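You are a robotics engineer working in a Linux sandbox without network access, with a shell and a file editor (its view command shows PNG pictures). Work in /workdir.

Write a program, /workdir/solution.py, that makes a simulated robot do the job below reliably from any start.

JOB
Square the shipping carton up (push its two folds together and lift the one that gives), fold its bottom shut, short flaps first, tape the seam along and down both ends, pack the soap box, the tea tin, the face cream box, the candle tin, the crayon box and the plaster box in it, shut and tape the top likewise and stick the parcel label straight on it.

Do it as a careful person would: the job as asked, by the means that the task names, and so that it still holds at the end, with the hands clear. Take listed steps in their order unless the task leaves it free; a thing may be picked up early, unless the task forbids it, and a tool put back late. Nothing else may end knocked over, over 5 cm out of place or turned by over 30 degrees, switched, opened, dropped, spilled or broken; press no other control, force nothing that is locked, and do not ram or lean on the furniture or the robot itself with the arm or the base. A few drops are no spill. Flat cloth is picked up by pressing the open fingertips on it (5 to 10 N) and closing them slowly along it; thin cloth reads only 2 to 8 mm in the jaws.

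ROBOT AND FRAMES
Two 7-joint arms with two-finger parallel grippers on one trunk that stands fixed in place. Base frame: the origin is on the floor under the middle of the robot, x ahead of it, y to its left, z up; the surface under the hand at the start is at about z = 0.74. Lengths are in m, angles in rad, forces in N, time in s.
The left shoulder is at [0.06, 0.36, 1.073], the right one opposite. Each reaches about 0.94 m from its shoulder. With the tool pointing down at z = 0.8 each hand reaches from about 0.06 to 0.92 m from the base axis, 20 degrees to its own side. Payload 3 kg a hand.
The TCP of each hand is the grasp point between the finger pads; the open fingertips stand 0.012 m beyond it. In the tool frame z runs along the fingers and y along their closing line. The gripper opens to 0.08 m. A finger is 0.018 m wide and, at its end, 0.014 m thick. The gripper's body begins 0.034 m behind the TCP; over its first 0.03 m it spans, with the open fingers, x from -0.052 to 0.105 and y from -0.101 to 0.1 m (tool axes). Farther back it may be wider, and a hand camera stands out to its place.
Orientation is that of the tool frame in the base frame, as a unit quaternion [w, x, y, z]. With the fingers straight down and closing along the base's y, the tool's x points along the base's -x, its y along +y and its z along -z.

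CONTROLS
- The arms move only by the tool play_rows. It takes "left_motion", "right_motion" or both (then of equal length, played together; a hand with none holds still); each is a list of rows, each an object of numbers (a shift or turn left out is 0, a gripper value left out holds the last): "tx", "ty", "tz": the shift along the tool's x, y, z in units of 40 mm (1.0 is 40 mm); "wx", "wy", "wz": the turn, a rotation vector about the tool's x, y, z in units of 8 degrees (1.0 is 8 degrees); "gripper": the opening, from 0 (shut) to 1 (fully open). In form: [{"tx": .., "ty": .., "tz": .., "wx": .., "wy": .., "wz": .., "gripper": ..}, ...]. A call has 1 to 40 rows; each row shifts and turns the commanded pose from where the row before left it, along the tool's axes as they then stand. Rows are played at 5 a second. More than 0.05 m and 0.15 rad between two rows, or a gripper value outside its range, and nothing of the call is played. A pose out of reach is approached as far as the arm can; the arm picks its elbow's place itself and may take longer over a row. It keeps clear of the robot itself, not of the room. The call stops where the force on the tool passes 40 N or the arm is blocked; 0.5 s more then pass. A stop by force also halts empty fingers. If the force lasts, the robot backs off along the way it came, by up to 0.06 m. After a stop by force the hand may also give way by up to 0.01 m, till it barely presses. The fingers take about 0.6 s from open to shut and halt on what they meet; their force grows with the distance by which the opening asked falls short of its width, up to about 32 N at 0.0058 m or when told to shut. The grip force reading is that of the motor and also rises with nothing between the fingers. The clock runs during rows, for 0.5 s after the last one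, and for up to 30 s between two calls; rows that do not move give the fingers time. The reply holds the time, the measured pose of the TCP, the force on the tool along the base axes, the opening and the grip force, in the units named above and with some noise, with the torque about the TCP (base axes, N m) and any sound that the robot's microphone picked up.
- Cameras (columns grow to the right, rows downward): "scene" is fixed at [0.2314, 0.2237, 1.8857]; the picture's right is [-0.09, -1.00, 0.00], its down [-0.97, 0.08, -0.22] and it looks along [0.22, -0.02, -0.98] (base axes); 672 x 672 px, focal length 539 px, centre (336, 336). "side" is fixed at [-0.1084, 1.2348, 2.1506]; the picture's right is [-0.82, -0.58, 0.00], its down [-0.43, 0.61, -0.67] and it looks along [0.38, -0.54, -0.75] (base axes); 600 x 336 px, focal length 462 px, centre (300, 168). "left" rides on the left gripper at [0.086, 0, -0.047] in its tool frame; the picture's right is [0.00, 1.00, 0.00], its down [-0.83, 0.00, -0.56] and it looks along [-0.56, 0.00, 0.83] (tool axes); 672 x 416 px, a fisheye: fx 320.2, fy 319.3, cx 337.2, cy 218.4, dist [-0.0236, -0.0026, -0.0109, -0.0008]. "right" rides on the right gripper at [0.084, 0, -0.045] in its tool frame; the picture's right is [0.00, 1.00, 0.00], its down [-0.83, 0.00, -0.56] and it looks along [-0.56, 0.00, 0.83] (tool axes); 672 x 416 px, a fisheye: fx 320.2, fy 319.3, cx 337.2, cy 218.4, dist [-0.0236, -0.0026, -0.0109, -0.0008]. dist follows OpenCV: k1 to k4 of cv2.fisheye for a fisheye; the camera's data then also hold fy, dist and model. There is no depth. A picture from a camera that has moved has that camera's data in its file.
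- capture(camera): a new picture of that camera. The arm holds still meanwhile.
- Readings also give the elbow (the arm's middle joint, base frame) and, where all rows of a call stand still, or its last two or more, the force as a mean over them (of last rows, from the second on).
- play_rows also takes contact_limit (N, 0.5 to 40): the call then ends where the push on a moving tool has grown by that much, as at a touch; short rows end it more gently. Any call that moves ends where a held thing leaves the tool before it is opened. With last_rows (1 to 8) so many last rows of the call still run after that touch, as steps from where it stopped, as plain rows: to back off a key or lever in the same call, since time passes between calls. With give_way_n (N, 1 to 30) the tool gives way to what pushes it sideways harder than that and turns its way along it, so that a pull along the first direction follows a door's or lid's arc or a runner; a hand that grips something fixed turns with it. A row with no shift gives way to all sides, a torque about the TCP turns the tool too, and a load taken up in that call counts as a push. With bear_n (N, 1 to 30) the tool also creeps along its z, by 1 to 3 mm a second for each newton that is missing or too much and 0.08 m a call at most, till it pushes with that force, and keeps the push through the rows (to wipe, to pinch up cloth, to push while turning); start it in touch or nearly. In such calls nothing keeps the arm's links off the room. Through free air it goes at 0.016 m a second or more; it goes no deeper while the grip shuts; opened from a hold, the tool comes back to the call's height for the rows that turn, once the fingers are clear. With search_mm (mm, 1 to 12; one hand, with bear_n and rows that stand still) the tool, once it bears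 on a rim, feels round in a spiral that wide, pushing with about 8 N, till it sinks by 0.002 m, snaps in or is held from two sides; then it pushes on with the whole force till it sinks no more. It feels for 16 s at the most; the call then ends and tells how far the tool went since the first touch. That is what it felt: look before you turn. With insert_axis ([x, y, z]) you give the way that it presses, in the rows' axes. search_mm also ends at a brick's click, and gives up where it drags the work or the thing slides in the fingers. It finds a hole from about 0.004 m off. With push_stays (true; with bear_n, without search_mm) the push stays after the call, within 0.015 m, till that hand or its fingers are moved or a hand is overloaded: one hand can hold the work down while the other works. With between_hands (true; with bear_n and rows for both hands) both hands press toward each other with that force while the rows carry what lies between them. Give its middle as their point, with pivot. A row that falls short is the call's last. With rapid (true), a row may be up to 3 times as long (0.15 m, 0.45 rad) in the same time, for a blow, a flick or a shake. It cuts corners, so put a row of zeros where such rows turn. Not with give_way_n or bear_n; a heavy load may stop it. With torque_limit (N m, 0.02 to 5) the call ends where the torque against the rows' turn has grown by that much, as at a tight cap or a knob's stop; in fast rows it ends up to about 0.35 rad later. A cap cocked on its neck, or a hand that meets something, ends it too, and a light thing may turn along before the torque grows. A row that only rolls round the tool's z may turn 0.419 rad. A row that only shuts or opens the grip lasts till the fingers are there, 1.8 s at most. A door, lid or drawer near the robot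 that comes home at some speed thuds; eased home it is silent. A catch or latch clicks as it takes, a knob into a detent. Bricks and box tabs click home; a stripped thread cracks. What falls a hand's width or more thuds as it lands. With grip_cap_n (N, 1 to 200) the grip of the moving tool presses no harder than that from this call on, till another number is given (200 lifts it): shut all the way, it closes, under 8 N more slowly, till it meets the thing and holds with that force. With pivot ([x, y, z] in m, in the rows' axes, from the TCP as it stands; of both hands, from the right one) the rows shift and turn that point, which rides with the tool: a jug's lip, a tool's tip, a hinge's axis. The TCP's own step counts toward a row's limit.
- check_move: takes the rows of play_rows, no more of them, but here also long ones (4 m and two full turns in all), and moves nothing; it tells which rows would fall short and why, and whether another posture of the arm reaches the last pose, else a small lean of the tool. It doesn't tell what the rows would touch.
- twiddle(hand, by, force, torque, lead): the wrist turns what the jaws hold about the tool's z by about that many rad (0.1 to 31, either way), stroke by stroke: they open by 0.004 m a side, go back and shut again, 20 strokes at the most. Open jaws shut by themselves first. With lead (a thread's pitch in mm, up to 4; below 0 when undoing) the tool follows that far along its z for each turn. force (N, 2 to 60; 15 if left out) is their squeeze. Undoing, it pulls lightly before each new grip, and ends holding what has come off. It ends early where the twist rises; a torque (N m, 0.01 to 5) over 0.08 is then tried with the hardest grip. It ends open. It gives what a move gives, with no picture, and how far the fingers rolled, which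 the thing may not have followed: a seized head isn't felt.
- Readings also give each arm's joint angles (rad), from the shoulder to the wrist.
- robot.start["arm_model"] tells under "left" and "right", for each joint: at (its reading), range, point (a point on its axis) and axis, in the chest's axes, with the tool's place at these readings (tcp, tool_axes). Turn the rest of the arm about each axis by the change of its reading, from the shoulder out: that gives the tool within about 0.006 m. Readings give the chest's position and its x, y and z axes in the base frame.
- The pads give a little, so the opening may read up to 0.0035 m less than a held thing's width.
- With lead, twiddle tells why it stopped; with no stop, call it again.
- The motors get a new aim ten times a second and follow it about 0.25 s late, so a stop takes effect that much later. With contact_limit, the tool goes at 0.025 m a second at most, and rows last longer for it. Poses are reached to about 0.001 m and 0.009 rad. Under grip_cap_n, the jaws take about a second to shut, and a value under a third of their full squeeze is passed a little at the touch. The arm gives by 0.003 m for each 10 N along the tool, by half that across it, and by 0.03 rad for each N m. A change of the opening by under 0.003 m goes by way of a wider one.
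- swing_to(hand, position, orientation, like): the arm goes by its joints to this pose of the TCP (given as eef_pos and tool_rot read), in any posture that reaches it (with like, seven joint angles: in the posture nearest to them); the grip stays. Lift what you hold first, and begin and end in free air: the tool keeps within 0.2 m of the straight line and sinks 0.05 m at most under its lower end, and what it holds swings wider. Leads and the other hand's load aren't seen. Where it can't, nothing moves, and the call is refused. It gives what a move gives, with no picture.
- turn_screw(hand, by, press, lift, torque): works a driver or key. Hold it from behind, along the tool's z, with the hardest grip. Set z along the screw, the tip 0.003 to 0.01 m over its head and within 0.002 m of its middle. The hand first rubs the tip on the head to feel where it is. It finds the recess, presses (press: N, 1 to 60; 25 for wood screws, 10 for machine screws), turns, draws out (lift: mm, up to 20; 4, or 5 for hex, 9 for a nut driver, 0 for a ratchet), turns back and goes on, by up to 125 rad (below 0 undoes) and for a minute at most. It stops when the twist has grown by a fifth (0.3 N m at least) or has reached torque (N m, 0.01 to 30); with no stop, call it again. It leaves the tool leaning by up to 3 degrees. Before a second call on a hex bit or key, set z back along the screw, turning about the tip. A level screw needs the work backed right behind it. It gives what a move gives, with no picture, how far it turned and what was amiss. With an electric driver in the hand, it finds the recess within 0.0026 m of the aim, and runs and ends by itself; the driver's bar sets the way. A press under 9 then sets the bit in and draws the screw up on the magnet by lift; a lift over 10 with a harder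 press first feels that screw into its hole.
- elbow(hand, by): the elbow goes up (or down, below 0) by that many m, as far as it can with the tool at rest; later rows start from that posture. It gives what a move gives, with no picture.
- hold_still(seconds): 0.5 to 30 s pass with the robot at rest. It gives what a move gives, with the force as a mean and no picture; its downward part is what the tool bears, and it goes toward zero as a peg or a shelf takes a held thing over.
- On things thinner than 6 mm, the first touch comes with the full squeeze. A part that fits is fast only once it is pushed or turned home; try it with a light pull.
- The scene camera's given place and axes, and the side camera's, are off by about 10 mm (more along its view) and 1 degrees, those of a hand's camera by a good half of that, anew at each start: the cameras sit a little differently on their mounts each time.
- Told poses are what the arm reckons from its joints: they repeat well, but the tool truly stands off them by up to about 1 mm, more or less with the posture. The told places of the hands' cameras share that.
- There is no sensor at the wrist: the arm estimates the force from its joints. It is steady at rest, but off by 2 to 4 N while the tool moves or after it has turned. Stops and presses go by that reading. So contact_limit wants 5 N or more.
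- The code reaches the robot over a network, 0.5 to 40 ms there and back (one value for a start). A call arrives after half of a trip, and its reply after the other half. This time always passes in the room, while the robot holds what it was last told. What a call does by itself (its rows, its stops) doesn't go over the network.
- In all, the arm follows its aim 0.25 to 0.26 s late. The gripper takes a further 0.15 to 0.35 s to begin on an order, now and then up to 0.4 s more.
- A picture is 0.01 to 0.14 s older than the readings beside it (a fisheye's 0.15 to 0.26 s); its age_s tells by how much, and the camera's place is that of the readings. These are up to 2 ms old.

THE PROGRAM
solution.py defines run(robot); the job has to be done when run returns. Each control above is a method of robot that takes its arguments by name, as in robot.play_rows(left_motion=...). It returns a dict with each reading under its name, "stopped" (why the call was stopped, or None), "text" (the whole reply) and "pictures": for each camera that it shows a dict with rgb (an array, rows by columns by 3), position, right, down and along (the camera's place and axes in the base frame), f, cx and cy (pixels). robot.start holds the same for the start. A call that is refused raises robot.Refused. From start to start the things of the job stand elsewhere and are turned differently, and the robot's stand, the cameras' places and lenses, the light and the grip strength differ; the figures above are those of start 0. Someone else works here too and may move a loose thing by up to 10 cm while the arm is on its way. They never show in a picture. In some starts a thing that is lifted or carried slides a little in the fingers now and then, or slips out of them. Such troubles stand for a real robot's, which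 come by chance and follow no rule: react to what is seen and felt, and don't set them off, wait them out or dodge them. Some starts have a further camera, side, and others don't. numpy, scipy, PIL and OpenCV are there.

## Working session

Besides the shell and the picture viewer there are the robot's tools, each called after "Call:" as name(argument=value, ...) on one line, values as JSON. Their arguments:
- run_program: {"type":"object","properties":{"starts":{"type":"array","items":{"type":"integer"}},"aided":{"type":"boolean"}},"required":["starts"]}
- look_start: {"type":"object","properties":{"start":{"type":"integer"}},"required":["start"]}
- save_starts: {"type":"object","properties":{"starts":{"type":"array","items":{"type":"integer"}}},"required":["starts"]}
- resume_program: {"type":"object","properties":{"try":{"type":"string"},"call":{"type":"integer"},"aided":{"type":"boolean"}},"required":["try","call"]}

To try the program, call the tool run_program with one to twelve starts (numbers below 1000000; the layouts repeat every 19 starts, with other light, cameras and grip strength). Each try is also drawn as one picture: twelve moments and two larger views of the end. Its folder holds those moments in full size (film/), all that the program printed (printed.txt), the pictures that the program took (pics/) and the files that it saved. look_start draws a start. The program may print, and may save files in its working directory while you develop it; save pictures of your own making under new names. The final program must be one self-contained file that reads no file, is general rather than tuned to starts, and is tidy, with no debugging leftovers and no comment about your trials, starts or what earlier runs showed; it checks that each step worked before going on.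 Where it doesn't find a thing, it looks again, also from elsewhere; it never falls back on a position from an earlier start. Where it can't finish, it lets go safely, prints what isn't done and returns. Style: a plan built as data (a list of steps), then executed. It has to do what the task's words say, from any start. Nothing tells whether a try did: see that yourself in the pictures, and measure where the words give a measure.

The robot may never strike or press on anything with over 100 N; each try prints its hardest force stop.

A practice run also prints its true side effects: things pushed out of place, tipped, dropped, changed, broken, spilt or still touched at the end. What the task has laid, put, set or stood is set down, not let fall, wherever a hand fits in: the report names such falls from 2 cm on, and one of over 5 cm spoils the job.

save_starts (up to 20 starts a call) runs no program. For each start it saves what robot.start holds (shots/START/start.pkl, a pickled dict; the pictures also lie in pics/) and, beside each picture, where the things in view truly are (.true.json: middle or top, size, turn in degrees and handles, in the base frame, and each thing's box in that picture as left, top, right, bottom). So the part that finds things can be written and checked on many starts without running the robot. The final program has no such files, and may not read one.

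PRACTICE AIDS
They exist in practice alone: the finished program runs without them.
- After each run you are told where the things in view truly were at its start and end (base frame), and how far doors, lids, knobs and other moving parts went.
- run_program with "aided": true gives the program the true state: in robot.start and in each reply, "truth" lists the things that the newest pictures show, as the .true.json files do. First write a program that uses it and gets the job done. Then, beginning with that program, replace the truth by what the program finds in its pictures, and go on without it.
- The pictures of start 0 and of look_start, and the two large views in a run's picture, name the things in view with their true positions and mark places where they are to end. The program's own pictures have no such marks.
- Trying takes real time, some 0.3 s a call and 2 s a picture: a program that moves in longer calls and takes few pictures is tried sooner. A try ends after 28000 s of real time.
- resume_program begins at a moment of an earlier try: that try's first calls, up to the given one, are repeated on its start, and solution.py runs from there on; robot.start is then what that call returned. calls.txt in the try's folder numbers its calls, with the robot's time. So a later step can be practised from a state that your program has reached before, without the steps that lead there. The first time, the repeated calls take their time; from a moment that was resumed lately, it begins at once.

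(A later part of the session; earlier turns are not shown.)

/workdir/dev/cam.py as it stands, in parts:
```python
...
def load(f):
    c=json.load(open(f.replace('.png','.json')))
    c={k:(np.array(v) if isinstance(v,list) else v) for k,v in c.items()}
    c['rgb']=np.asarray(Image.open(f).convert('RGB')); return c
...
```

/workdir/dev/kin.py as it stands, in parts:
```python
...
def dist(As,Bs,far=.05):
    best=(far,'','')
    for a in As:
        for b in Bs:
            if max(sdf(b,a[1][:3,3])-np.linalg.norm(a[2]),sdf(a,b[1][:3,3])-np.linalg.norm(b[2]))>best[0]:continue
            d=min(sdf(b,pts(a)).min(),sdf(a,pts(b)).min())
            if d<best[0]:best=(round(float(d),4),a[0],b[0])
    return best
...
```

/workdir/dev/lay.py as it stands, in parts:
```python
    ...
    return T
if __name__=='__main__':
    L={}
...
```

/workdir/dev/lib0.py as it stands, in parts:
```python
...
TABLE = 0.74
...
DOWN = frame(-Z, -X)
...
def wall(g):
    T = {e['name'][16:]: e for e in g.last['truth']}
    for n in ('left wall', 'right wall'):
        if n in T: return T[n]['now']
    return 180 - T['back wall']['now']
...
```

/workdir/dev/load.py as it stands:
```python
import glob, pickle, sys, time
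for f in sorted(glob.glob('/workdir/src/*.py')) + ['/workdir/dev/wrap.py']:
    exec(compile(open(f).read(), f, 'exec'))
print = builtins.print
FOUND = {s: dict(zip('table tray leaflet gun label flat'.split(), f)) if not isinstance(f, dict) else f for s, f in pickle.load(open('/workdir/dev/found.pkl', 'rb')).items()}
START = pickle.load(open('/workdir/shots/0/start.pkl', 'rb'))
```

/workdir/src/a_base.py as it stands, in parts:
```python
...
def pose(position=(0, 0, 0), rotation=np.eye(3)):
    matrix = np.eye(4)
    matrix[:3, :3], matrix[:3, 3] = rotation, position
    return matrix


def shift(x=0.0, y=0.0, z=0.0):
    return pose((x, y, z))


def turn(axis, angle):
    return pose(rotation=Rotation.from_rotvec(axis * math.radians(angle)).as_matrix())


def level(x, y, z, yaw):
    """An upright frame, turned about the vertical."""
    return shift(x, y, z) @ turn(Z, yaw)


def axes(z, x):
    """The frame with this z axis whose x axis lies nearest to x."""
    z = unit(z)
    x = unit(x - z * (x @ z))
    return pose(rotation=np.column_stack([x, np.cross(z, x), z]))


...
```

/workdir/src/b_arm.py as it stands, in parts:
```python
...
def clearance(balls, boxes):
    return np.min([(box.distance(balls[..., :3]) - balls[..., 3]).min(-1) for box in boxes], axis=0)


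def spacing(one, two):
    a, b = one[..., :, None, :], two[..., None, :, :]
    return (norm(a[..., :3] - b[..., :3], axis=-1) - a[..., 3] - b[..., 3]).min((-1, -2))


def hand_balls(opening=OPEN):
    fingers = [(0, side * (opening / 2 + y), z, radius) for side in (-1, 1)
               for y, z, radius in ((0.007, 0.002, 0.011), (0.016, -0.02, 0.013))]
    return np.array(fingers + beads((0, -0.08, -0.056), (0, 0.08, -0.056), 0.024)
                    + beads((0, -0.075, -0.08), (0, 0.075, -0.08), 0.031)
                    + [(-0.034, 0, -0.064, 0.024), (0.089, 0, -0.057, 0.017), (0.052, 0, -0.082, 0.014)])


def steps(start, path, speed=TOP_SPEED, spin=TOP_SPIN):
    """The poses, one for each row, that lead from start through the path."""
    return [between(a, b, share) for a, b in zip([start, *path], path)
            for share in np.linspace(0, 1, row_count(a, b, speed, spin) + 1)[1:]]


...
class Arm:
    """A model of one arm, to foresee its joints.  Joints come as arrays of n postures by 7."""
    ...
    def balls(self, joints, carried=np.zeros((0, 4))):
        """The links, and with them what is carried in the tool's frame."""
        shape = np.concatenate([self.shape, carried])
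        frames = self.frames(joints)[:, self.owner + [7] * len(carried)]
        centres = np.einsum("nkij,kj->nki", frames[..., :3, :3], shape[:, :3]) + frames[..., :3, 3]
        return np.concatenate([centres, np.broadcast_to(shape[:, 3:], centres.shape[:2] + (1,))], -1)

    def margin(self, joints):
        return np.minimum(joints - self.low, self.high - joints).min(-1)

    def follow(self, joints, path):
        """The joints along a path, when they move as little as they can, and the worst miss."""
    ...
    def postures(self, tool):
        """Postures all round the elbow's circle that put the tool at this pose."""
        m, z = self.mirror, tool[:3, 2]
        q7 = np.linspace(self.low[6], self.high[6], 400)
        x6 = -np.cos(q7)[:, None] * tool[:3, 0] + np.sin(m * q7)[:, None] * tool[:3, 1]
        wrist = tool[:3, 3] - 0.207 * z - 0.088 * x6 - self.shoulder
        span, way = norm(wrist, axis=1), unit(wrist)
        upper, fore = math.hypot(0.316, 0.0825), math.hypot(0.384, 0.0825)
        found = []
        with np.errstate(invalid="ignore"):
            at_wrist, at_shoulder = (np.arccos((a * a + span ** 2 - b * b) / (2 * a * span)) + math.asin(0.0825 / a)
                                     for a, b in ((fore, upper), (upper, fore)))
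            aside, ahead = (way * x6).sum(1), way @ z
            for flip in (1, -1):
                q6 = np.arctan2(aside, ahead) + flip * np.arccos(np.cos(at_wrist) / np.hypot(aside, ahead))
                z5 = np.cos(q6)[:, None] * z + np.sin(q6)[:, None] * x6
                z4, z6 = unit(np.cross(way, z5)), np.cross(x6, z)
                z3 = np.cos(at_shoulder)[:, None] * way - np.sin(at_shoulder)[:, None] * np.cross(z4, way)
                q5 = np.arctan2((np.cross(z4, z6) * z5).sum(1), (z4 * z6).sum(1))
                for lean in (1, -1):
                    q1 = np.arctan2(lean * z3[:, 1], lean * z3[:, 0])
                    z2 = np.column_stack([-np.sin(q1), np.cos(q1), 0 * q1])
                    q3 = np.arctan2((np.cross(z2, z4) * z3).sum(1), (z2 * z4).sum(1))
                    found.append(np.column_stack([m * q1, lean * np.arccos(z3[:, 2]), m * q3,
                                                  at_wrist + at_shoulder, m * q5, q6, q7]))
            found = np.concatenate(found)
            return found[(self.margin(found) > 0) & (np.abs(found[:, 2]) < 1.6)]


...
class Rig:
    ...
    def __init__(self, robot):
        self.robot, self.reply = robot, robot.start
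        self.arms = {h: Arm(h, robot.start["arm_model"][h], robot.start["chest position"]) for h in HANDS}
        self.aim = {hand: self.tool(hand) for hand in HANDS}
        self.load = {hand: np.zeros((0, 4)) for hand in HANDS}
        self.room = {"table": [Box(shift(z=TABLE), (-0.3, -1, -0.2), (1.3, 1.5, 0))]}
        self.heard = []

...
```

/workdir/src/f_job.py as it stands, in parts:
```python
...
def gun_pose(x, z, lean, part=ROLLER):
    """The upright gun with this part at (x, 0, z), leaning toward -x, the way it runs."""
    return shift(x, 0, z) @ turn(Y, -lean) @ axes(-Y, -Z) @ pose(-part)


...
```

View /workdir/pics/a.png

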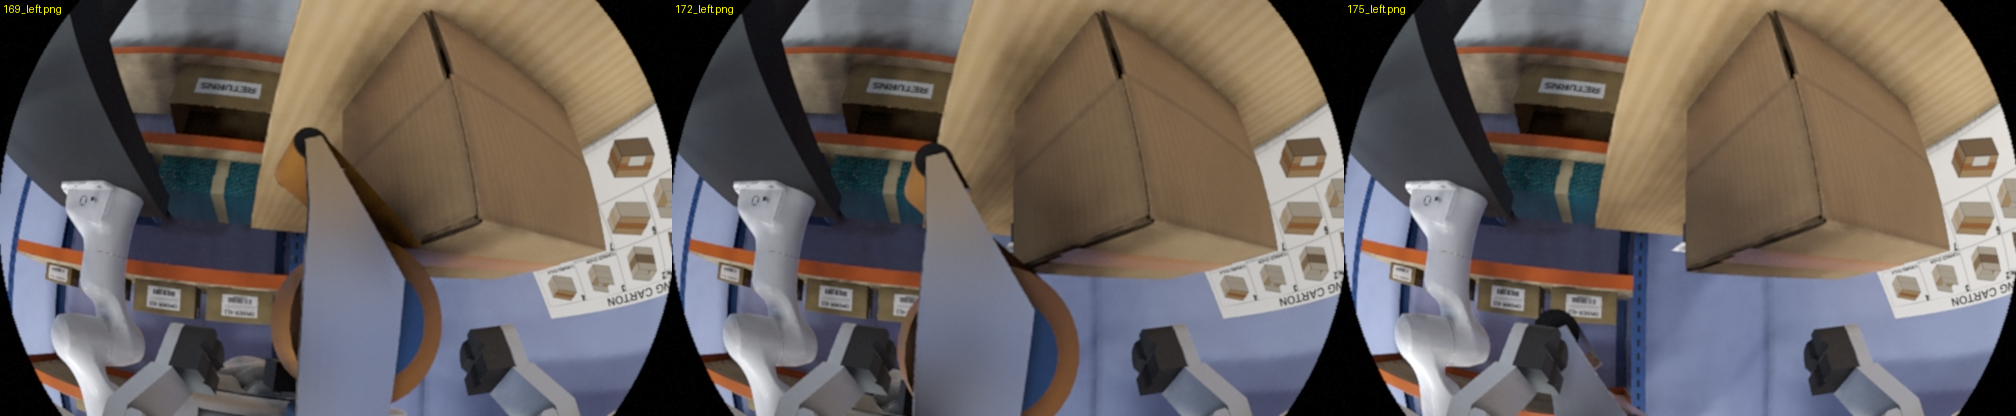

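```bash
cd /workdir
cat > /tmp/w/g4.py <<'E'
exec(open('/workdir/dev/load.py').read())
src=open('/workdir/src/b_arm.py').read().replace('< 1.6','< 3').replace('self.high[6], 400','self.high[6], 1200'); exec(src)
arm = Arm('right', START['arm_model']['right'], START['chest position'])
table=[Box(shift(z=TABLE), (-0.5, -1, -0.2), (1.3, 1.5, 0)), Box(pose(),(-.2,-.05,.7),(-.11,.05,2)), Box(pose(),(-.01,.29,.7),(.13,.43,1.16))]
def path(C, grip, l0=-33, l1=51, down=-.06):
    A=((.15, .03, l0), (.135, -.05, l0), (.13, .01, l0), (.07, .01, -25), (.02, .01, -10), (-.03, .01, 10), (-.08, .01, 30), (-.12, .01, l1-3), (-.13, 0, l1),(-.13, down, l1),(-.14,down,38))
    P=[C@gun_pose(*a)@grip for a in A]
    return [P[0]]+steps(P[0],P[1:])
def sols(p,rack):
    q=arm.postures(p)
    if not len(q): return q,np.zeros(0)
    q=q[np.unique(np.round(q/.15),axis=0,return_index=True)[1]]
    b=arm.balls(q,hand_balls()); n0=len(arm.LINKS[0])
    room=clearance(b[:,n0+4:],table+[Box(pose(),(-1,rack,0),(1.3,-2,2))])
    own=np.array(arm.owner+[7]*len(hand_balls()))
    room=np.minimum(room,spacing(b[:,own<=1],b[:,own>=5]))
    sc=np.minimum(arm.margin(q),(room-.02)*10); k=sc>0
    return q[k],sc[k]
def best(P,rack):
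    a,b=sols(P[1],rack),sols(P[-3],rack)
    if not len(a[0]): return 'S'
    if not len(b[0]): return 'E'
    q,sc=sols(P[0],rack)
    for p in P[1:]:
        if not len(q): return 'c'
        q2,s2=sols(p,rack)
        if not len(q2): return 'm'
        ok=np.abs(q2[:,None]-q[None]).max(-1)<.45
        s2=np.minimum(s2,np.where(ok,sc[None],-1).max(1)); q,sc=q2[s2>0],s2[s2>0]
    return f'{sc.max():.2f}'[1:] if len(q) else 'c'
if __name__=='__main__':
 for tilt in (-15,0,20,35,50):
  grip=shift(0.045, 0, np.interp(tilt,(0,35),(-.016,.010))) @ turn(Y, -tilt) @ axes(-Z, X)
  print('tilt',tilt)
  ys=range(-80,41,10)
  print('             ',' '.join(f'{d:4d}' for d in ys))
  for cx,cy,rack in ((.42,.02,-.5),(.48,.02,-.5),(.48,.1,-.5),(.55,-.03,-.55),(.55,.07,-.5),(.55,.17,-.55),(.6,-.06,-.6),(.62,.03,-.6),(.63,.12,-.45)):
    for rim in (UPRIGHT_RIM,):
        print(f'{cx:.2f} {cy:5.2f} {rim:.1f}',' '.join(best(path(level(cx,cy,rim,yaw),grip),rack).rjust(4) for yaw in ys),flush=True)
E
time python3 /tmp/w/g4.py
```

```text
tilt -15
               -80  -70  -60  -50  -40  -30  -20  -10    0   10   20   30   40
0.42  0.02 0.8    c    c    c    c    m    m    c    c  .00    m    E    E    m
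0.48  0.02 0.8    c    c    c    c    m    m    c  .01  .09  .09  .15    S    S
0.48  0.10 0.8    c    c    c    c    m    c    c    c  .12  .12    S    S    S
0.55 -0.03 0.8    c    c    c    m    m    c  .02  .12  .16  .21    S    S    S
0.55  0.07 0.8    c    c    c    c    m    c    c  .09  .19    S    S    S    S
0.55  0.17 0.8    c    c    c    c    c    c    c  .06    S    S    S    S    S
0.60 -0.06 0.8    c  .02  .02    c    c    c  .08  .20    S    S    S    S    S
0.62  0.03 0.8    c  .01  .10  .05    c    c  .06    S    S    S    S    S    S
0.63  0.12 0.8    c    c  .08  .13    c    c  .01    S    S    S    S    S    S
tilt 0
               -80  -70  -60  -50  -40  -30  -20  -10    0   10   20   30   40
0.42  0.02 0.8    E    S    m    m    m    m    m    m    m    E    E    E    S
0.48  0.02 0.8    c    c    m    m    m    m    m    c  .04  .00    c    S    S
0.48  0.10 0.8    c    E    S    m    m    m    m    c  .04  .17    S    S    S
0.55 -0.03 0.8    c    m    m    m    m    c    c  .08  .08    S    S    S    S
0.55  0.07 0.8    c    S    m    m    m    m    c    c    S    S    S    S    S
0.55  0.17 0.8    E    c    S    m    m    m    c    c    S    S    S    S    S
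0.60 -0.06 0.8    S    m    m    m    m    c  .00  .15    S    S    S    S    S
0.62  0.03 0.8    S    m    m    m    m    m    c    S    S    S    S    S    S
0.63  0.12 0.8    E    S    m    m    m    E    S    S    S    S    S    S    S
tilt 20
               -80  -70  -60  -50  -40  -30  -20  -10    0   10   20   30   40
0.42  0.02 0.8    S    E    c    c    c    m    m    m    E    E    E    S    S
0.48  0.02 0.8    m    E    c    c    c    m    m    E    m    E    S    S    S
0.48  0.10 0.8    S    E    E    c    c    c    c    E    E    S    S    S    S
0.55 -0.03 0.8    c    c    c    c    c    c    E    E    S    S    S    S    S
0.55  0.07 0.8    S    c    c    c    c    c    m    E    S    S    S    S    S
0.55  0.17 0.8    S    m    E    E  .04  .01  .02    S    S    S    S    S    S
0.60 -0.06 0.8  .01  .02    c    c    c    m    E    S    S    S    S    S    S
0.62  0.03 0.8  .02  .12  .05    c    c    c    E    S    S    S    S    S    S
0.63  0.12 0.8    S  .13  .22  .08    c    c    S    S    S    S    S    S    S
tilt 35
               -80  -70  -60  -50  -40  -30  -20  -10    0   10   20   30   40
0.42  0.02 0.8    E    E    E    c    c    c    c    c    E    E    S    S    S
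0.48  0.02 0.8    c    E    E    c    c    c    c    c    E    S    S    S    S
0.48  0.10 0.8    E    E    E    E    E    c    c    c    S    S    S    S    S
0.55 -0.03 0.8    c    c    c    c    c    c    c    E    S    S    S    S    S
0.55  0.07 0.8    c    c    E    c    c    c    c    S    S    S    S    S    S
0.55  0.17 0.8    E    E    E    E    E  .37  .32    S    S    S    S    S    S
0.60 -0.06 0.8  .02    c    c    c    c    c    c    S    S    S    S    S    S
0.62  0.03 0.8  .34  .26  .00  .04    c  .07    S    S    S    S    S    S    S
0.63  0.12 0.8    E  .40  .52  .15  .09  .00    S    S    S    S    S    S    S
tilt 50
               -80  -70  -60  -50  -40  -30  -20  -10    0   10   20   30   40
0.42  0.02 0.8    E    E    E    E  .38  .31  .20    c    m    E    S    S    S
0.48  0.02 0.8  .03    E    E  .04  .47  .38    c    c    S    S    S    S    S
0.48  0.10 0.8    E    E    E    E    E  .18  .44    c    S    S    S    S    S
0.55 -0.03 0.8  .47  .36  .25  .45  .47  .12    c    S    S    S    S    S    S
0.55  0.07 0.8    E  .27  .07    E  .25  .44    c    S    S    S    S    S    S
0.55  0.17 0.8    E    E    E    E    E    E    S    S    S    S    S    S    S
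0.60 -0.06 0.8  .67  .56  .58  .60  .59  .26    S    S    S    S    S    S    S
0.62  0.03 0.8    E  .76  .77  .52  .77    c    S    S    S    S    S    S    S
0.63  0.12 0.8    E    E  .57  .46  .26    S    S    S    S    S    S    S    S
real	1m0.191s
user	0m56.352s
sys	0m3.137s
```

```bash
cd /workdir && cat > /tmp/w/g5.py <<'E'
__name__='x'
exec(open('/tmp/w/g4.py').read())
for u,w,tilt in ((-.008,.0105,50),(-.008,.014,57),(.045,.018,42)):
  grip=shift(u, 0, w) @ turn(Y, -tilt) @ axes(-Z, X)
  print('tilt',tilt,u)
  ys=range(-80,1,5)
  print('             ',' '.join(f'{d:4d}' for d in ys))
  for cx,cy,rack in ((.42,.02,-.5),(.48,.02,-.5),(.48,.1,-.5),(.55,-.03,-.55),(.55,.07,-.5),(.57,.12,-.45),(.6,-.06,-.6),(.62,.03,-.6),(.63,.12,-.45)):
    for rim in (UPRIGHT_RIM,UPTURNED_RIM)[:1+(tilt==50)]:
        print(f'{cx:.2f} {cy:5.2f} {rim:.1f}',' '.join(best(path(level(cx,cy,rim,yaw),grip),rack).rjust(4) for yaw in ys),flush=True)
E
time python3 /tmp/w/g5.py
```

```text
tilt 50 -0.008
               -80  -75  -70  -65  -60  -55  -50  -45  -40  -35  -30  -25  -20  -15  -10   -5    0
0.42  0.02 0.8    E    E    E    E    E    E    E    E  .14  .40  .10    E    E    E    c    c    E
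0.42  0.02 0.9    E    E    E    E    E    E    E    E  .14  .31  .10    E    E    E    c    c    S
0.48  0.02 0.8    E    E    E    E    E    E    E    E  .15  .44  .42  .35  .27  .19    c    S    S
0.48  0.02 0.9    E    E    E    E    E    E    E    E  .15  .44  .40  .30  .16    c    S    S    S
0.48  0.10 0.8    E    E    E    E    E    E    E    E    E    E    E  .23  .50  .46    S    S    S
0.48  0.10 0.9    E    E    E    E    E    E    E    E    E    E    E  .23  .45    S    S    S    S
0.55 -0.03 0.8  .19  .12  .09  .09    E    E  .23  .43  .53  .48  .42  .34    S    S    S    S    S
0.55 -0.03 0.9  .19  .12  .09  .09    E    E  .23  .43  .60  .59  .52    c    S    S    S    S    S
0.55  0.07 0.8    E    E    m    E    E    E    E    E    E  .26  .40    c    S    S    S    S    S
0.55  0.07 0.9    E    E    E    E    E    E    E    E    E  .26  .40    S    S    S    S    S    S
0.57  0.12 0.8    E    E    E    E    E    E    E    E    E    E  .16    S    S    S    S    S    S
0.57  0.12 0.9    E    E    E    E    E    E    E    E    E    E    S    S    S    S    S    S    S
0.60 -0.06 0.8  .39  .32  .29  .29  .33  .40  .50  .63  .64  .55    S    S    S    S    S    S    S
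0.60 -0.06 0.9  .39  .32  .29  .29  .33  .40  .50  .63  .70    c    S    S    S    S    S    S    S
0.62  0.03 0.8    E    E  .65  .65  .56  .31  .14  .20  .46    c    S    S    S    S    S    S    S
0.62  0.03 0.9    E    E  .62  .59  .56  .31  .14  .21  .46    S    S    S    S    S    S    S    S
0.63  0.12 0.8    E    E    E    E    E  .32  .19  .01    E    S    S    S    S    S    S    S    S
0.63  0.12 0.9    E    E    E    E    E  .26  .19  .01    E    S    S    S    S    S    S    S    S
tilt 57 -0.008
               -80  -75  -70  -65  -60  -55  -50  -45  -40  -35  -30  -25  -20  -15  -10   -5    0
0.42  0.02 0.8    E    E    E    E    E    E    E    E  .08  .38  .27    E    E    E    E    c    S
0.48  0.02 0.8    E    E    E    E    E    E    E    E  .08  .38  .48  .41  .33    c    S    S    S
0.48  0.10 0.8    E    E    E    E    E    E    E    E    E    E    E  .18  .45    S    S    S    S
0.55 -0.03 0.8  .13  .08  .07  .09    E    E    E  .35  .62  .57  .52    c    S    S    S    S    S
0.55  0.07 0.8    E    E    E    E    E    E    E    E    E  .10  .34    S    S    S    S    S    S
0.57  0.12 0.8    E    E    E    E    E    E    E    E    E    E    S    S    S    S    S    S    S
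0.60 -0.06 0.8  .33  .28  .27  .29  .35  .39  .47  .71  .70    c    S    S    S    S    S    S    S
0.62  0.03 0.8    E    E    E  .55  .48  .40  .16  .08  .25    S    S    S    S    S    S    S    S
0.63  0.12 0.8    E    E    E    E    E  .22  .15  .05    S    S    S    S    S    S    S    S    S
tilt 42 0.045
               -80  -75  -70  -65  -60  -55  -50  -45  -40  -35  -30  -25  -20  -15  -10   -5    0
0.42  0.02 0.8    E    E    E    E    E    E    c    c    c    c    c    c    c    c    c    m    E
0.48  0.02 0.8    c    E    E    E    E    c    c    c    c    c    c    c    c    c    c  .05    c
0.48  0.10 0.8    E    E    E    E    E    E    E    E    E    c    c    c    c    c    c    c    S
0.55 -0.03 0.8    c    c    c    c  .06  .28  .32  .12  .08    c    c    c    c    c    S    S    S
0.55  0.07 0.8  .06  .06  .08  .09    E    E    E    c    c    c    c    c    c    c    S    S    S
0.57  0.12 0.8    E    E  .35  .26  .08    E    E    E  .12    c    c    c    c    S    S    S    S
0.60 -0.06 0.8  .22  .19  .11  .03    c    c    c    c    c    c    c    c    S    S    S    S    S
0.62  0.03 0.8  .54  .58  .54  .51  .49  .43  .41  .42  .37  .45  .37    S    S    S    S    S    S
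0.63  0.12 0.8    E    E    E  .55  .56  .49  .33  .29  .41  .21    c    S    S    S    S    S    S
real	1m11.440s
user	1m6.521s
sys	0m3.321s
```

```bash
cd /workdir && cat > /tmp/w/g6.py <<'E'
__name__='x'
exec(open('/tmp/w/g4.py').read())
for u,w,tilt in ((.045,-.016,0),(.045,.01,20)):
  grip=shift(u, 0, w) @ turn(Y, -tilt) @ axes(-Z, -X)
  print('tilt',tilt,u)
  ys=range(-90,21,10)
  print('             ',' '.join(f'{d:4d}' for d in ys))
  for cx,cy,rack in ((.42,.02,-.5),(.48,.02,-.5),(.48,.1,-.5),(.55,-.03,-.55),(.55,.07,-.5),(.57,.12,-.45),(.6,-.06,-.6),(.62,.03,-.6),(.63,.12,-.45)):
    for rim in (UPRIGHT_RIM,UPTURNED_RIM):
        print(f'{cx:.2f} {cy:5.2f} {rim:.1f}',' '.join(best(path(level(cx,cy,rim,yaw),grip),rack).rjust(4) for yaw in ys),flush=True)
E
time python3 /tmp/w/g6.py
```

```text
tilt 0 0.045
               -90  -80  -70  -60  -50  -40  -30  -20  -10    0   10   20
0.42  0.02 0.8    E    E    S    m    m    m    m    m    c    m    m    m
0.42  0.02 0.9    E    S    S    m    m    m    m    E    E    E    E    E
0.48  0.02 0.8  .16    c    c    m    m    m    m    m  .07  .08  .04    c
0.48  0.02 0.9  .15    S    S    m    m    m    m    E  .04  .04    m  .03
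0.48  0.10 0.8  .28  .11    E    S    m    m    m    m  .06  .30  .23    S
0.48  0.10 0.9  .30  .07    S    S    m    m    m    E    m  .25  .17    S
0.55 -0.03 0.8    c    c    m    m    m    m    m  .14  .20  .13    S    S
0.55 -0.03 0.9    S    S    m    m    m    m    E  .04  .18  .09    S    S
0.55  0.07 0.8  .26    c    S    m    m    m    m    m  .24    S    S    S
0.55  0.07 0.9  .23    S    S    m    m    m    E    E  .17    c    S    S
0.57  0.12 0.8    E  .05    S    S    m    m    E    m  .18    S    S    S
0.57  0.12 0.9    E  .02    S    S    m    m    E    E  .12    S    S    S
0.60 -0.06 0.8    c    S    m    m    m    m  .04  .31  .25    S    S    S
0.60 -0.06 0.9    S    S    m    m    m    E    E  .25  .24    S    S    S
0.62  0.03 0.8  .08    S    m    m    m    m    m  .19    S    S    S    S
0.62  0.03 0.9  .05    S    S    m    m    E    E  .12    S    S    S    S
0.63  0.12 0.8    E    E    S    m    m    m    E    S    S    S    S    S
0.63  0.12 0.9    E    S    S    m    m    m    E    S    S    S    S    S
tilt 20 0.045
               -90  -80  -70  -60  -50  -40  -30  -20  -10    0   10   20
0.42  0.02 0.8    S    S    E    c    c    c    c    c    m    E    E    E
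0.42  0.02 0.9    S    E    E    c    c    c    c    c    E    E    E    E
0.48  0.02 0.8    S    E    E    c    c    c    c    m    E    m    E    S
0.48  0.02 0.9    m    E    E    c    c    c    c    c    E    m    E    S
0.48  0.10 0.8    E    S    E    E    E    c    c    c    E    E    S    S
0.48  0.10 0.9  .17    E    E    E    E    c    c    c    m    E    S    S
0.55 -0.03 0.8    S    c    c    c    c    c    m    E    m    S    S    S
0.55 -0.03 0.9    c    c    c    c    c    c    c    E    E    S    S    S
0.55  0.07 0.8    S    S    c    c    c    c    c    m    E    S    S    S
0.55  0.07 0.9    c    c    c    c    c    c    c    c    E    S    S    S
0.57  0.12 0.8    E    S    c    c    c    c    c    m    S    S    S    S
0.57  0.12 0.9    E    c    c    c    c    c    c    c    S    S    S    S
0.60 -0.06 0.8    m    c  .03    c    c    c    m    E    S    S    S    S
0.60 -0.06 0.9    c    c    c    c    c    c    c    E    S    S    S    S
0.62  0.03 0.8    S    c    c  .07    c    c    c    E    S    S    S    S
0.62  0.03 0.9    c    c    c  .04  .01    c    c    E    S    S    S    S
0.63  0.12 0.8    E    S    c    c  .09    c    c    S    S    S    S    S
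0.63  0.12 0.9    E    E    c    c  .09    c    c    S    S    S    S    S
real	0m43.924s
user	0m41.874s
sys	0m1.938s
```

```bash
cd /workdir && cat > /tmp/w/g7.py <<'E'
__name__='x'
exec(open('/tmp/w/g4.py').read())
own=np.array(arm.owner+[7]*len(hand_balls()))
def path(C, grip, l0=-32, l1=51, down=-.06):
    A=((.15, -.03, l0), (.135, -.05, l0), (.13, .01, l0+4), (.07, .01, -20), (.02, .01, -5), (-.03, .01, 12), (-.08, .01, 32), (-.12, .01, l1-3), (-.13, 0, l1),(-.13, down, l1),(-.14,down,40))
    P=[C@gun_pose(*a)@grip for a in A]
    return [P[0]]+steps(P[0],P[1:])
def fol(P,rack):
    ends,sc=sols(P[0],rack)
    if not len(ends): return 'S',None
    if not len(sols(P[-3],rack)[0]): return 'E',None
    trail,miss=arm.follow(ends,P); k=miss<.004
    if not k.any(): return '-',None
    trail=trail[:,k]
    b=arm.balls(trail.reshape(-1,7),hand_balls())
    room=np.minimum(clearance(b[:,len(arm.LINKS[0])+4:],table+[Box(pose(),(-1,rack,0),(1.3,-2,2))]),spacing(b[:,own<=1],b[:,own>=5])).reshape(trail.shape[:2]).min(0)
    sc=np.minimum(arm.margin(trail).min(0)+.001,(room-.02)*10)
    if sc.max()<=0: return 'r',None
    return f'{sc.max():.2f}/{(sc>0).sum()}'[1:],trail[:,sc.argmax()]
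FAM={'rear0':shift(.045,0,-.016)@axes(-Z,-X),'front50':shift(-.008,0,.0105)@turn(Y,-50)@axes(-Z,X)}
if len(sys.argv)>1:
  grip=FAM[sys.argv[1]]; ys=range(-35,21,5) if sys.argv[1]=='rear0' else range(-70,-9,5)
  print('             ',' '.join(f'{d:7d}' for d in ys))
  for cx,cy,rack in ((.45,.05,-.5),(.45,.12,-.5),(.45,.2,-.5),(.5,.0,-.5),(.5,.06,-.5),(.5,.12,-.5),(.55,-.06,-.55),(.55,0,-.55),(.55,.06,-.5),(.55,.12,-.45),(.6,-.12,-.6),(.6,-.06,-.6),(.6,0,-.6),(.6,.06,-.5),(.66,.12,-.45)):
    for rim in (UPRIGHT_RIM,UPTURNED_RIM):
        print(f'{cx:.2f} {cy:5.2f} {rim:.1f}',' '.join(fol(path(level(cx,cy,rim,yaw),grip),rack)[0].rjust(7) for yaw in ys),flush=True)
E
(python3 /tmp/w/g7.py rear0 > /tmp/w/o1 & python3 /tmp/w/g7.py front50 > /tmp/w/o2; wait); cat /tmp/w/o1 /tmp/w/o2
```

```text
                  -35     -30     -25     -20     -15     -10      -5       0       5      10      15      20
0.45  0.05 0.8       -       -       -       -       -       -  .07/32  .11/27  .07/19  .04/11   .04/6   .05/7
0.45  0.05 0.9       -       -       -       E       E       E   .03/6   .07/7   .02/8       r       r       r
0.45  0.12 0.8       E       -       -       -       -       -   .02/2  .14/32  .26/29  .23/30       S       S
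0.45  0.12 0.9       E       -       -       E       E       E  .01/24  .13/14  .23/12  .19/10  .16/13       S
0.45  0.20 0.8       E       E       E       E       -       -   .03/4  .16/38   .00/2       S       S       S
0.45  0.20 0.9       E       E       E       E       E       E       -  .10/25  .24/31       S       S       S
0.50  0.00 0.8       -       -       -       -       -  .14/27  .10/22  .06/21   .04/9   .05/6   .04/3       S
0.50  0.00 0.9       -       E       E       E       r   .08/8   .07/6   .02/6       r       r   .02/4       S
0.50  0.06 0.8       -       -       -       -       -  .05/33  .20/34  .22/35  .19/24       S       S       S
0.50  0.06 0.9       -       -       E       E       E  .05/12  .18/12   .18/8  .15/10  .12/12       S       S
0.50  0.12 0.8       -       -       -       -       -   .04/8  .16/39  .30/33       S       S       S       S
0.50  0.12 0.9       -       -       E       E       E       -  .13/34  .28/27  .23/15       S       S       S
0.55 -0.06 0.8       -       -       -  .08/32  .15/36  .11/31  .08/25  .07/17  .08/16       S       S       S
0.55 -0.06 0.9       E       E       -  .09/27  .14/14  .09/15   .05/7   .03/6   .04/5       S       S       S
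0.55  0.00 0.8       -       -       -   .00/1  .12/33  .24/34  .21/33  .19/24       S       S       S       S
0.55  0.00 0.9       E       E       E       -  .15/40  .23/29  .19/26  .16/21       S       S       S       S
0.55  0.06 0.8       -       -       -       -  .06/22  .20/34  .34/31       S       S       S       S       S
0.55  0.06 0.9       -       E       E       E  .03/34  .18/29  .31/21   .11/6       S       S       S       S
0.55  0.12 0.8       -       -       E       -   .01/2  .12/29       S       S       S       S       S       S
0.55  0.12 0.9       -       E       E       E       -   .05/7   .01/2       S       S       S       S       S
0.60 -0.12 0.8       -  .02/21  .18/35  .18/30  .15/28  .13/24       S       S       S       S       S       S
0.60 -0.12 0.9       E  .04/31  .21/36  .17/36  .13/24  .11/18  .10/14       S       S       S       S       S
0.60 -0.06 0.8       -   .00/2  .05/35  .20/35  .25/30  .22/28       S       S       S       S       S       S
0.60 -0.06 0.9       E       E  .07/36  .23/51  .25/40  .22/25       S       S       S       S       S       S
0.60  0.00 0.8       -       -  .03/13  .17/53  .31/40  .33/25       S       S       S       S       S       S
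0.60  0.00 0.9       E       E       -  .09/46  .27/35  .30/35       S       S       S       S       S       S
0.60  0.06 0.8       -       -       -  .05/13  .18/29       S       S       S       S       S       S       S
0.60  0.06 0.9       E       E       E  .02/13  .16/25       S       S       S       S       S       S       S
0.66  0.12 0.8       -       -       S       S       S       S       S       S       S       S       S       S
0.66  0.12 0.9       E       E       S       S       S       S       S       S       S       S       S       S
                  -70     -65     -60     -55     -50     -45     -40     -35     -30     -25     -20     -15     -10
0.45  0.05 0.8       E       E       E       E       E       E       E   .14/4   .09/2       r       r   .02/2       r
0.45  0.05 0.9       E       E       E       E       E       E       E   .05/2       r       r       r       r       r
0.45  0.12 0.8       E       E       E       E       E       E       E       E       E       E       r       r       r
0.45  0.12 0.9       E       E       E       E       E       E       E       E       E       E  .18/17   .12/5       S
0.45  0.20 0.8       E       E       E       E       E       E       E       E       E       E       E       E       S
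0.45  0.20 0.9       E       E       E       E       E       E       E       E       E       E       E       S       S
0.50  0.00 0.8       S       S       S       E       E   .20/4   .13/4   .08/1       r       r   .05/3   .02/2       S
0.50  0.00 0.9       S       S       S       E       E   .09/1   .06/2   .01/1       r   .06/2   .04/2       r       S
0.50  0.06 0.8       E       E       E       E       E       E       E   .04/1       r       r       r       r       S
0.50  0.06 0.9       E       E       E       E       E       E       E  .06/22  .20/16   .17/7   .08/5       S       S
0.50  0.12 0.8       E       E       E       E       E       E       E       E       E       r       r       S       S
0.50  0.12 0.9       E       E       E       E       E       E       E       E       E  .07/22  .33/15       S       S
0.55 -0.06 0.8       S       S       S       S   .04/9   .17/5   .34/3       r       r   .02/3       S       S       S
0.55 -0.06 0.9       S       S       S       S  .04/18  .17/15  .34/17  .30/12  .29/10  .20/12       S       S       S
0.55  0.00 0.8   .25/6   .13/7       E       E       E   .30/5   .17/2       r       r       r       S       S       S
0.55  0.00 0.9  .18/14  .14/11       E       E       E  .30/23  .64/20  .66/21  .57/13   .44/9       S       S       S
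0.55  0.06 0.8       r       E       E       E       E       E       r       r       r       r       S       S       S
0.55  0.06 0.9       r       E       E       E       E       E  .05/26  .33/26  .41/21       r       S       S       S
0.55  0.12 0.8       E       E       E       E       E       E       E       E       r       S       S       S       S
0.55  0.12 0.9       E       E       E       E       E       E       E       E  .05/19       S       S       S       S
0.60 -0.12 0.8       S       S       S       S       S       r       r       r       S       S       S       S       S
0.60 -0.12 0.9       S       S       S       S       S  .07/13   .24/7  .41/11       S       S       S       S       S
0.60 -0.06 0.8  .35/12   .35/8   .38/9   .44/1       r       r       r       r       S       S       S       S       S
0.60 -0.06 0.9  .35/64  .35/24  .38/24  .44/21  .54/23  .67/17  .69/19  .60/14       S       S       S       S       S
0.60  0.00 0.8  .04/54       r   .18/3   .14/5  .14/14       r       r       r       S       S       S       S       S
0.60  0.00 0.9 .61/111  .57/41  .36/33  .14/37  .14/29  .36/24  .70/38  .73/34       S       S       S       S       S
0.60  0.06 0.8       E  .34/16  .26/17  .11/14       E       E   .03/1       r       S       S       S       S       S
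0.60  0.06 0.9       E  .32/31  .22/27  .11/27       E       E  .11/25  .48/24       S       S       S       S       S
0.66  0.12 0.8       E       E       E  .28/52  .27/17   .16/9       S       S       S       S       S       S       S
0.66  0.12 0.9       E       E       E  .32/64  .30/11   .22/9       S       S       S       S       S       S       S
```

```bash
cd /workdir
cat > /tmp/w/p1.py <<'E'
exec(open('/workdir/dev/load.py').read())
sys.path.insert(0,'/workdir/dev'); import kin
arm = Arm('left', START['arm_model']['left'], START['chest position'])
q0=np.array([START['left_joint angles']]); S=shift(*START['left_eef_pos'])@DOWN
for cx,cy,yaw in ((.6,-.02,-14),(.53,.06,-4),(.41,.14,9),(.38,.17,12)):
  C=level(cx,cy,FLOOR,yaw)
  for side,hy,p in ((1,90,6),(1,80,6),(-1,-90,6),(1,-90,-32)):
   out=[]
   for row in (-1,1):
    def P(e,z,lean): return C@shift(e,side*.032,z)@turn(Y,lean)@turn(Z,hy)@DOWN@turn(Y,-p)
    path=[P(.013*row,.22,0),P(.013*row,.02,0),P(0,.07,0),P(-.033*row,.07,22*row),P(-.033*row,.025,22*row),P(.013*row,.025,0),P(0,.22,0)]
    tr,miss=arm.follow(q0,steps(S,path)); out.append(f'miss {miss[0]:.3f} m {arm.margin(tr).min():.2f} j{np.minimum(tr-arm.low,arm.high-tr).min((0,1)).argmin()+1} q3 {abs(tr[...,2]).max():.1f}')
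   print(cx,side,hy,p,P(0,0,0)[:3,2].round(2),out)
E
python3 /tmp/w/p1.py; ls /tmp/*.py
```

```text
0.6 1 90 6 [ 0.03  0.1  -0.99] ['miss 0.020 m 0.01 j7 q3 0.7', 'miss 0.002 m 0.01 j7 q3 0.7']
0.6 1 80 6 [ 0.04  0.1  -0.99] ['miss 0.000 m 0.02 j7 q3 0.7', 'miss 0.000 m 0.02 j7 q3 0.7']
0.6 -1 -90 6 [-0.03 -0.1  -0.99] ['miss 0.000 m 0.33 j4 q3 0.3', 'miss 0.000 m 0.34 j4 q3 0.3']
0.6 1 -90 -32 [ 0.13  0.51 -0.85] ['miss 0.000 m 0.35 j4 q3 0.5', 'miss 0.000 m 0.36 j4 q3 0.4']
0.53 1 90 6 [ 0.01  0.1  -0.99] ['miss 0.088 m 0.11 j7 q3 2.5', 'miss 0.086 m 0.01 j7 q3 0.8']
0.53 1 80 6 [ 0.03  0.1  -0.99] ['miss 0.058 m 0.29 j3 q3 2.6', 'miss 0.003 m 0.00 j7 q3 0.8']
0.53 -1 -90 6 [-0.01 -0.1  -0.99] ['miss 0.001 m 0.32 j4 q3 0.4', 'miss 0.000 m 0.32 j4 q3 0.3']
0.53 1 -90 -32 [ 0.04  0.53 -0.85] ['miss 0.000 m 0.34 j4 q3 0.5', 'miss 0.000 m 0.35 j4 q3 0.5']
0.41 1 90 6 [-0.02  0.1  -0.99] ['miss 0.007 m 0.00 j7 q3 2.6', 'miss 0.007 m 0.02 j7 q3 2.5']
0.41 1 80 6 [ 0.    0.1  -0.99] ['miss 0.043 m 0.02 j7 q3 2.7', 'miss 0.026 m 0.05 j7 q3 2.5']
0.41 -1 -90 6 [ 0.02 -0.1  -0.99] ['miss 0.002 m 0.24 j4 q3 1.0', 'miss 0.000 m 0.27 j4 q3 0.3']
0.41 1 -90 -32 [-0.08  0.52 -0.85] ['miss 0.000 m 0.32 j4 q3 0.5', 'miss 0.000 m 0.33 j4 q3 0.5']
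0.38 1 90 6 [-0.02  0.1  -0.99] ['miss 0.017 m 0.02 j7 q3 2.6', 'miss 0.024 m 0.00 j7 q3 2.5']
0.38 1 80 6 [-0.    0.1  -0.99] ['miss 0.019 m 0.02 j7 q3 2.7', 'miss 0.028 m 0.02 j7 q3 2.6']
0.38 -1 -90 6 [ 0.02 -0.1  -0.99] ['miss 0.032 m 0.19 j6 q3 1.2', 'miss 0.000 m 0.23 j4 q3 0.2']
0.38 1 -90 -32 [-0.11  0.52 -0.85] ['miss 0.000 m 0.31 j4 q3 0.6', 'miss 0.000 m 0.32 j4 q3 0.5']
/tmp/cal.py
/tmp/f1.py
/tmp/l.py
/tmp/l1.py
/tmp/l2.py
/tmp/l3.py
/tmp/l4.py
/tmp/t.py
/tmp/v.py
```

```bash
cd /workdir && cat > /tmp/w/p2.py <<'E'
exec(open('/workdir/dev/load.py').read())
sys.path.insert(0,'/workdir/dev'); import kin
H=UPRIGHT_RIM-FLOOR
def carton(a=-35):
    B=[]
    for s in (-1,1):
        B.append(kin.box(f'end{s}',(s*.12,-.087,0),(s*.1235,.087,H-.004))); B.append(kin.box(f'long{s}',(-.12,s*.085,0),(.12,s*.0885,H)))
        B.append(kin.box(f'sf{s}',(-.00175,-.082,0),(.00175,.082,.0815),shift(s*.12175,0,H-.004)@turn(Y,-s*a)))
        B.append(kin.box(f'lf{s}',(-.12,-.00175,0),(.12,.00175,.085),shift(0,s*.08675,H)@turn(X,s*a)))
    return B
def P(e,n,z,lean,pitch): return shift(e,n,z)@turn(Y,lean)@turn(X,pitch)@axes(-Z,Y)
def hand(T,op):
    B=kin.hand(T,op)
    for a in (0,30,60): B.append(kin.box('flange',(-.031,-.031,-.105),(.031,.031,-.2),T@turn(Z,a)))
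    return B
def item(e,n,w,l,h): return kin.box(f'item{e:.2f}',(e-w/2,n-l/2,0),(e+w/2,n+l/2,h))
def show(tag,T,op,B):
    print(tag,*[f'{b[0]}:{d[0]*1000:.0f}({d[1]})' for b in B for d in [kin.dist(hand(T,op),[b],.014)] if d[1]])
for pitch,n,w,l,h,zg in ((30,.045,.05,.05,.042,.032),(35,.05,.05,.05,.042,.034),(35,.05,.052,.052,.034,.03),(-6,-.032,.048,.075,.028,.018),(0,-.027,.048,.075,.028,.018),(-10,-.036,.045,.078,.02,.016)):
    print('== pitch',pitch,'n',n,'h',h)
    others=[item(-.085,.05,.05,.05,.042)]+([item(e,.05,.05,.05,.042) for e in (0,.085)] if pitch<10 else [])
    for z in (.12,.08,.05): show(f' z{z}',P(0,n,z,0,pitch),w,carton())
    show(' set',P(.012,n,zg,0,pitch),w+.012,carton()+others+[item(.012,n,w,l,h)])
    for e,lean in ((-.033,20),(-.036,24),(-.04,26)):
      for dz in (.004,):
        show(f' push {e} {lean}',P(e,n,h+dz,lean,pitch),0,carton()+others+[item(.012,n,w,l,h)])
E
python3 /tmp/w/p2.py
```

```text
== pitch 30 n 0.045 h 0.042
 z0.12
 z0.08
 z0.05 lf1:4(cam)
 set end1:7(body) sf1:7(body) lf1:-2(cam) item0.01:6(tip)
 push -0.033 20 end-1:6(body) sf-1:2(body) lf1:-2(cam) item-0.09:9(tip) item0.01:0(finger)
 push -0.036 24 end-1:11(body) sf-1:7(body) lf1:-2(cam) item-0.09:5(tip) item0.01:-1(body)
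 push -0.04 26 end-1:13(body) sf-1:7(body) lf1:-2(cam) item-0.09:1(tip) item0.01:-5(body)
== pitch 35 n 0.05 h 0.042
 z0.12
 z0.08
 z0.05 lf1:8(cam)
 set end1:7(body) sf1:7(body) lf1:-1(cam) item-0.09:13(body) item0.01:6(tip)
 push -0.033 20 end-1:3(body) sf-1:-0(body) lf1:1(cam) item-0.09:9(tip) item0.01:0(finger)
 push -0.036 24 end-1:8(body) sf-1:4(body) lf1:-1(cam) item-0.09:5(tip) item0.01:-2(body)
 push -0.04 26 end-1:10(body) sf-1:4(body) lf1:-1(cam) item-0.09:1(tip) item0.01:-5(body)
== pitch 35 n 0.05 h 0.034
 z0.12
 z0.08
 z0.05 lf1:8(cam)
 set end1:7(body) sf1:7(body) lf1:-0(cam) item-0.09:10(body) item0.01:6(tip)
 push -0.033 20 end-1:-1(body) sf-1:-0(body) lf1:-1(cam) item-0.09:9(tip) item0.01:-1(finger)
 push -0.036 24 end-1:2(body) sf-1:-1(body) lf1:-2(cam) item-0.09:5(tip) item0.01:-3(body)
 push -0.04 26 end-1:3(body) sf-1:-0(body) long1:14(cam) lf1:-2(cam) item-0.09:1(tip) item0.01:-6(body)
== pitch -6 n -0.032 h 0.028
 z0.12
 z0.08
 z0.05 long-1:7(block) lf-1:7(block) long1:6(cam) lf1:6(cam)
 set long-1:6(block) lf-1:9(block) end1:7(body) long1:6(cam) sf1:7(body) item0.00:6(cam) item0.01:6(tip)
 push -0.033 20 end-1:5(body) long-1:6(block) sf-1:4(body) lf-1:8(block) long1:6(cam) item0.01:4(finger)
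 push -0.036 24 end-1:11(body) long-1:6(block) sf-1:9(body) lf-1:8(block) long1:6(cam) item0.00:13(cam) item0.01:4(finger)
 push -0.04 26 end-1:13(body) long-1:6(block) sf-1:9(body) lf-1:8(block) long1:6(cam) item0.00:12(cam) item0.01:2(body)
== pitch 0 n -0.027 h 0.028
 z0.12
 z0.08
 z0.05 long-1:6(block) lf-1:6(block) long1:13(cam) lf1:13(cam)
 set long-1:6(block) lf-1:6(block) end1:7(body) long1:6(cam) sf1:7(body) item0.01:6(tip)
 push -0.033 20 end-1:7(body) long-1:6(block) sf-1:6(body) lf-1:6(block) long1:6(cam) lf1:8(cam) item0.01:5(finger)
 push -0.036 24 end-1:13(body) long-1:6(block) sf-1:11(body) lf-1:6(block) long1:6(cam) lf1:8(cam) item0.01:4(finger)
 push -0.04 26 long-1:6(block) sf-1:11(body) lf-1:6(block) long1:6(cam) lf1:9(cam) item0.01:4(body)
== pitch -10 n -0.036 h 0.02
 z0.12
 z0.08
 z0.05 long-1:9(block) lf-1:8(block) long1:6(cam) lf1:9(cam)
 set long-1:6(block) lf-1:11(block) end1:7(body) long1:6(cam) sf1:7(body) item0.00:-2(cam) item0.01:6(tip)
 push -0.033 20 end-1:2(body) long-1:6(block) sf-1:5(body) lf-1:9(block) long1:6(cam) item0.00:0(cam) item0.01:3(finger)
 push -0.036 24 end-1:4(body) long-1:6(block) sf-1:4(body) lf-1:9(block) long1:6(cam) item0.00:-1(cam) item0.01:5(finger)
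 push -0.04 26 end-1:4(body) long-1:6(block) sf-1:3(body) lf-1:9(block) long1:6(cam) item0.00:-2(cam) item0.01:1(body)
```

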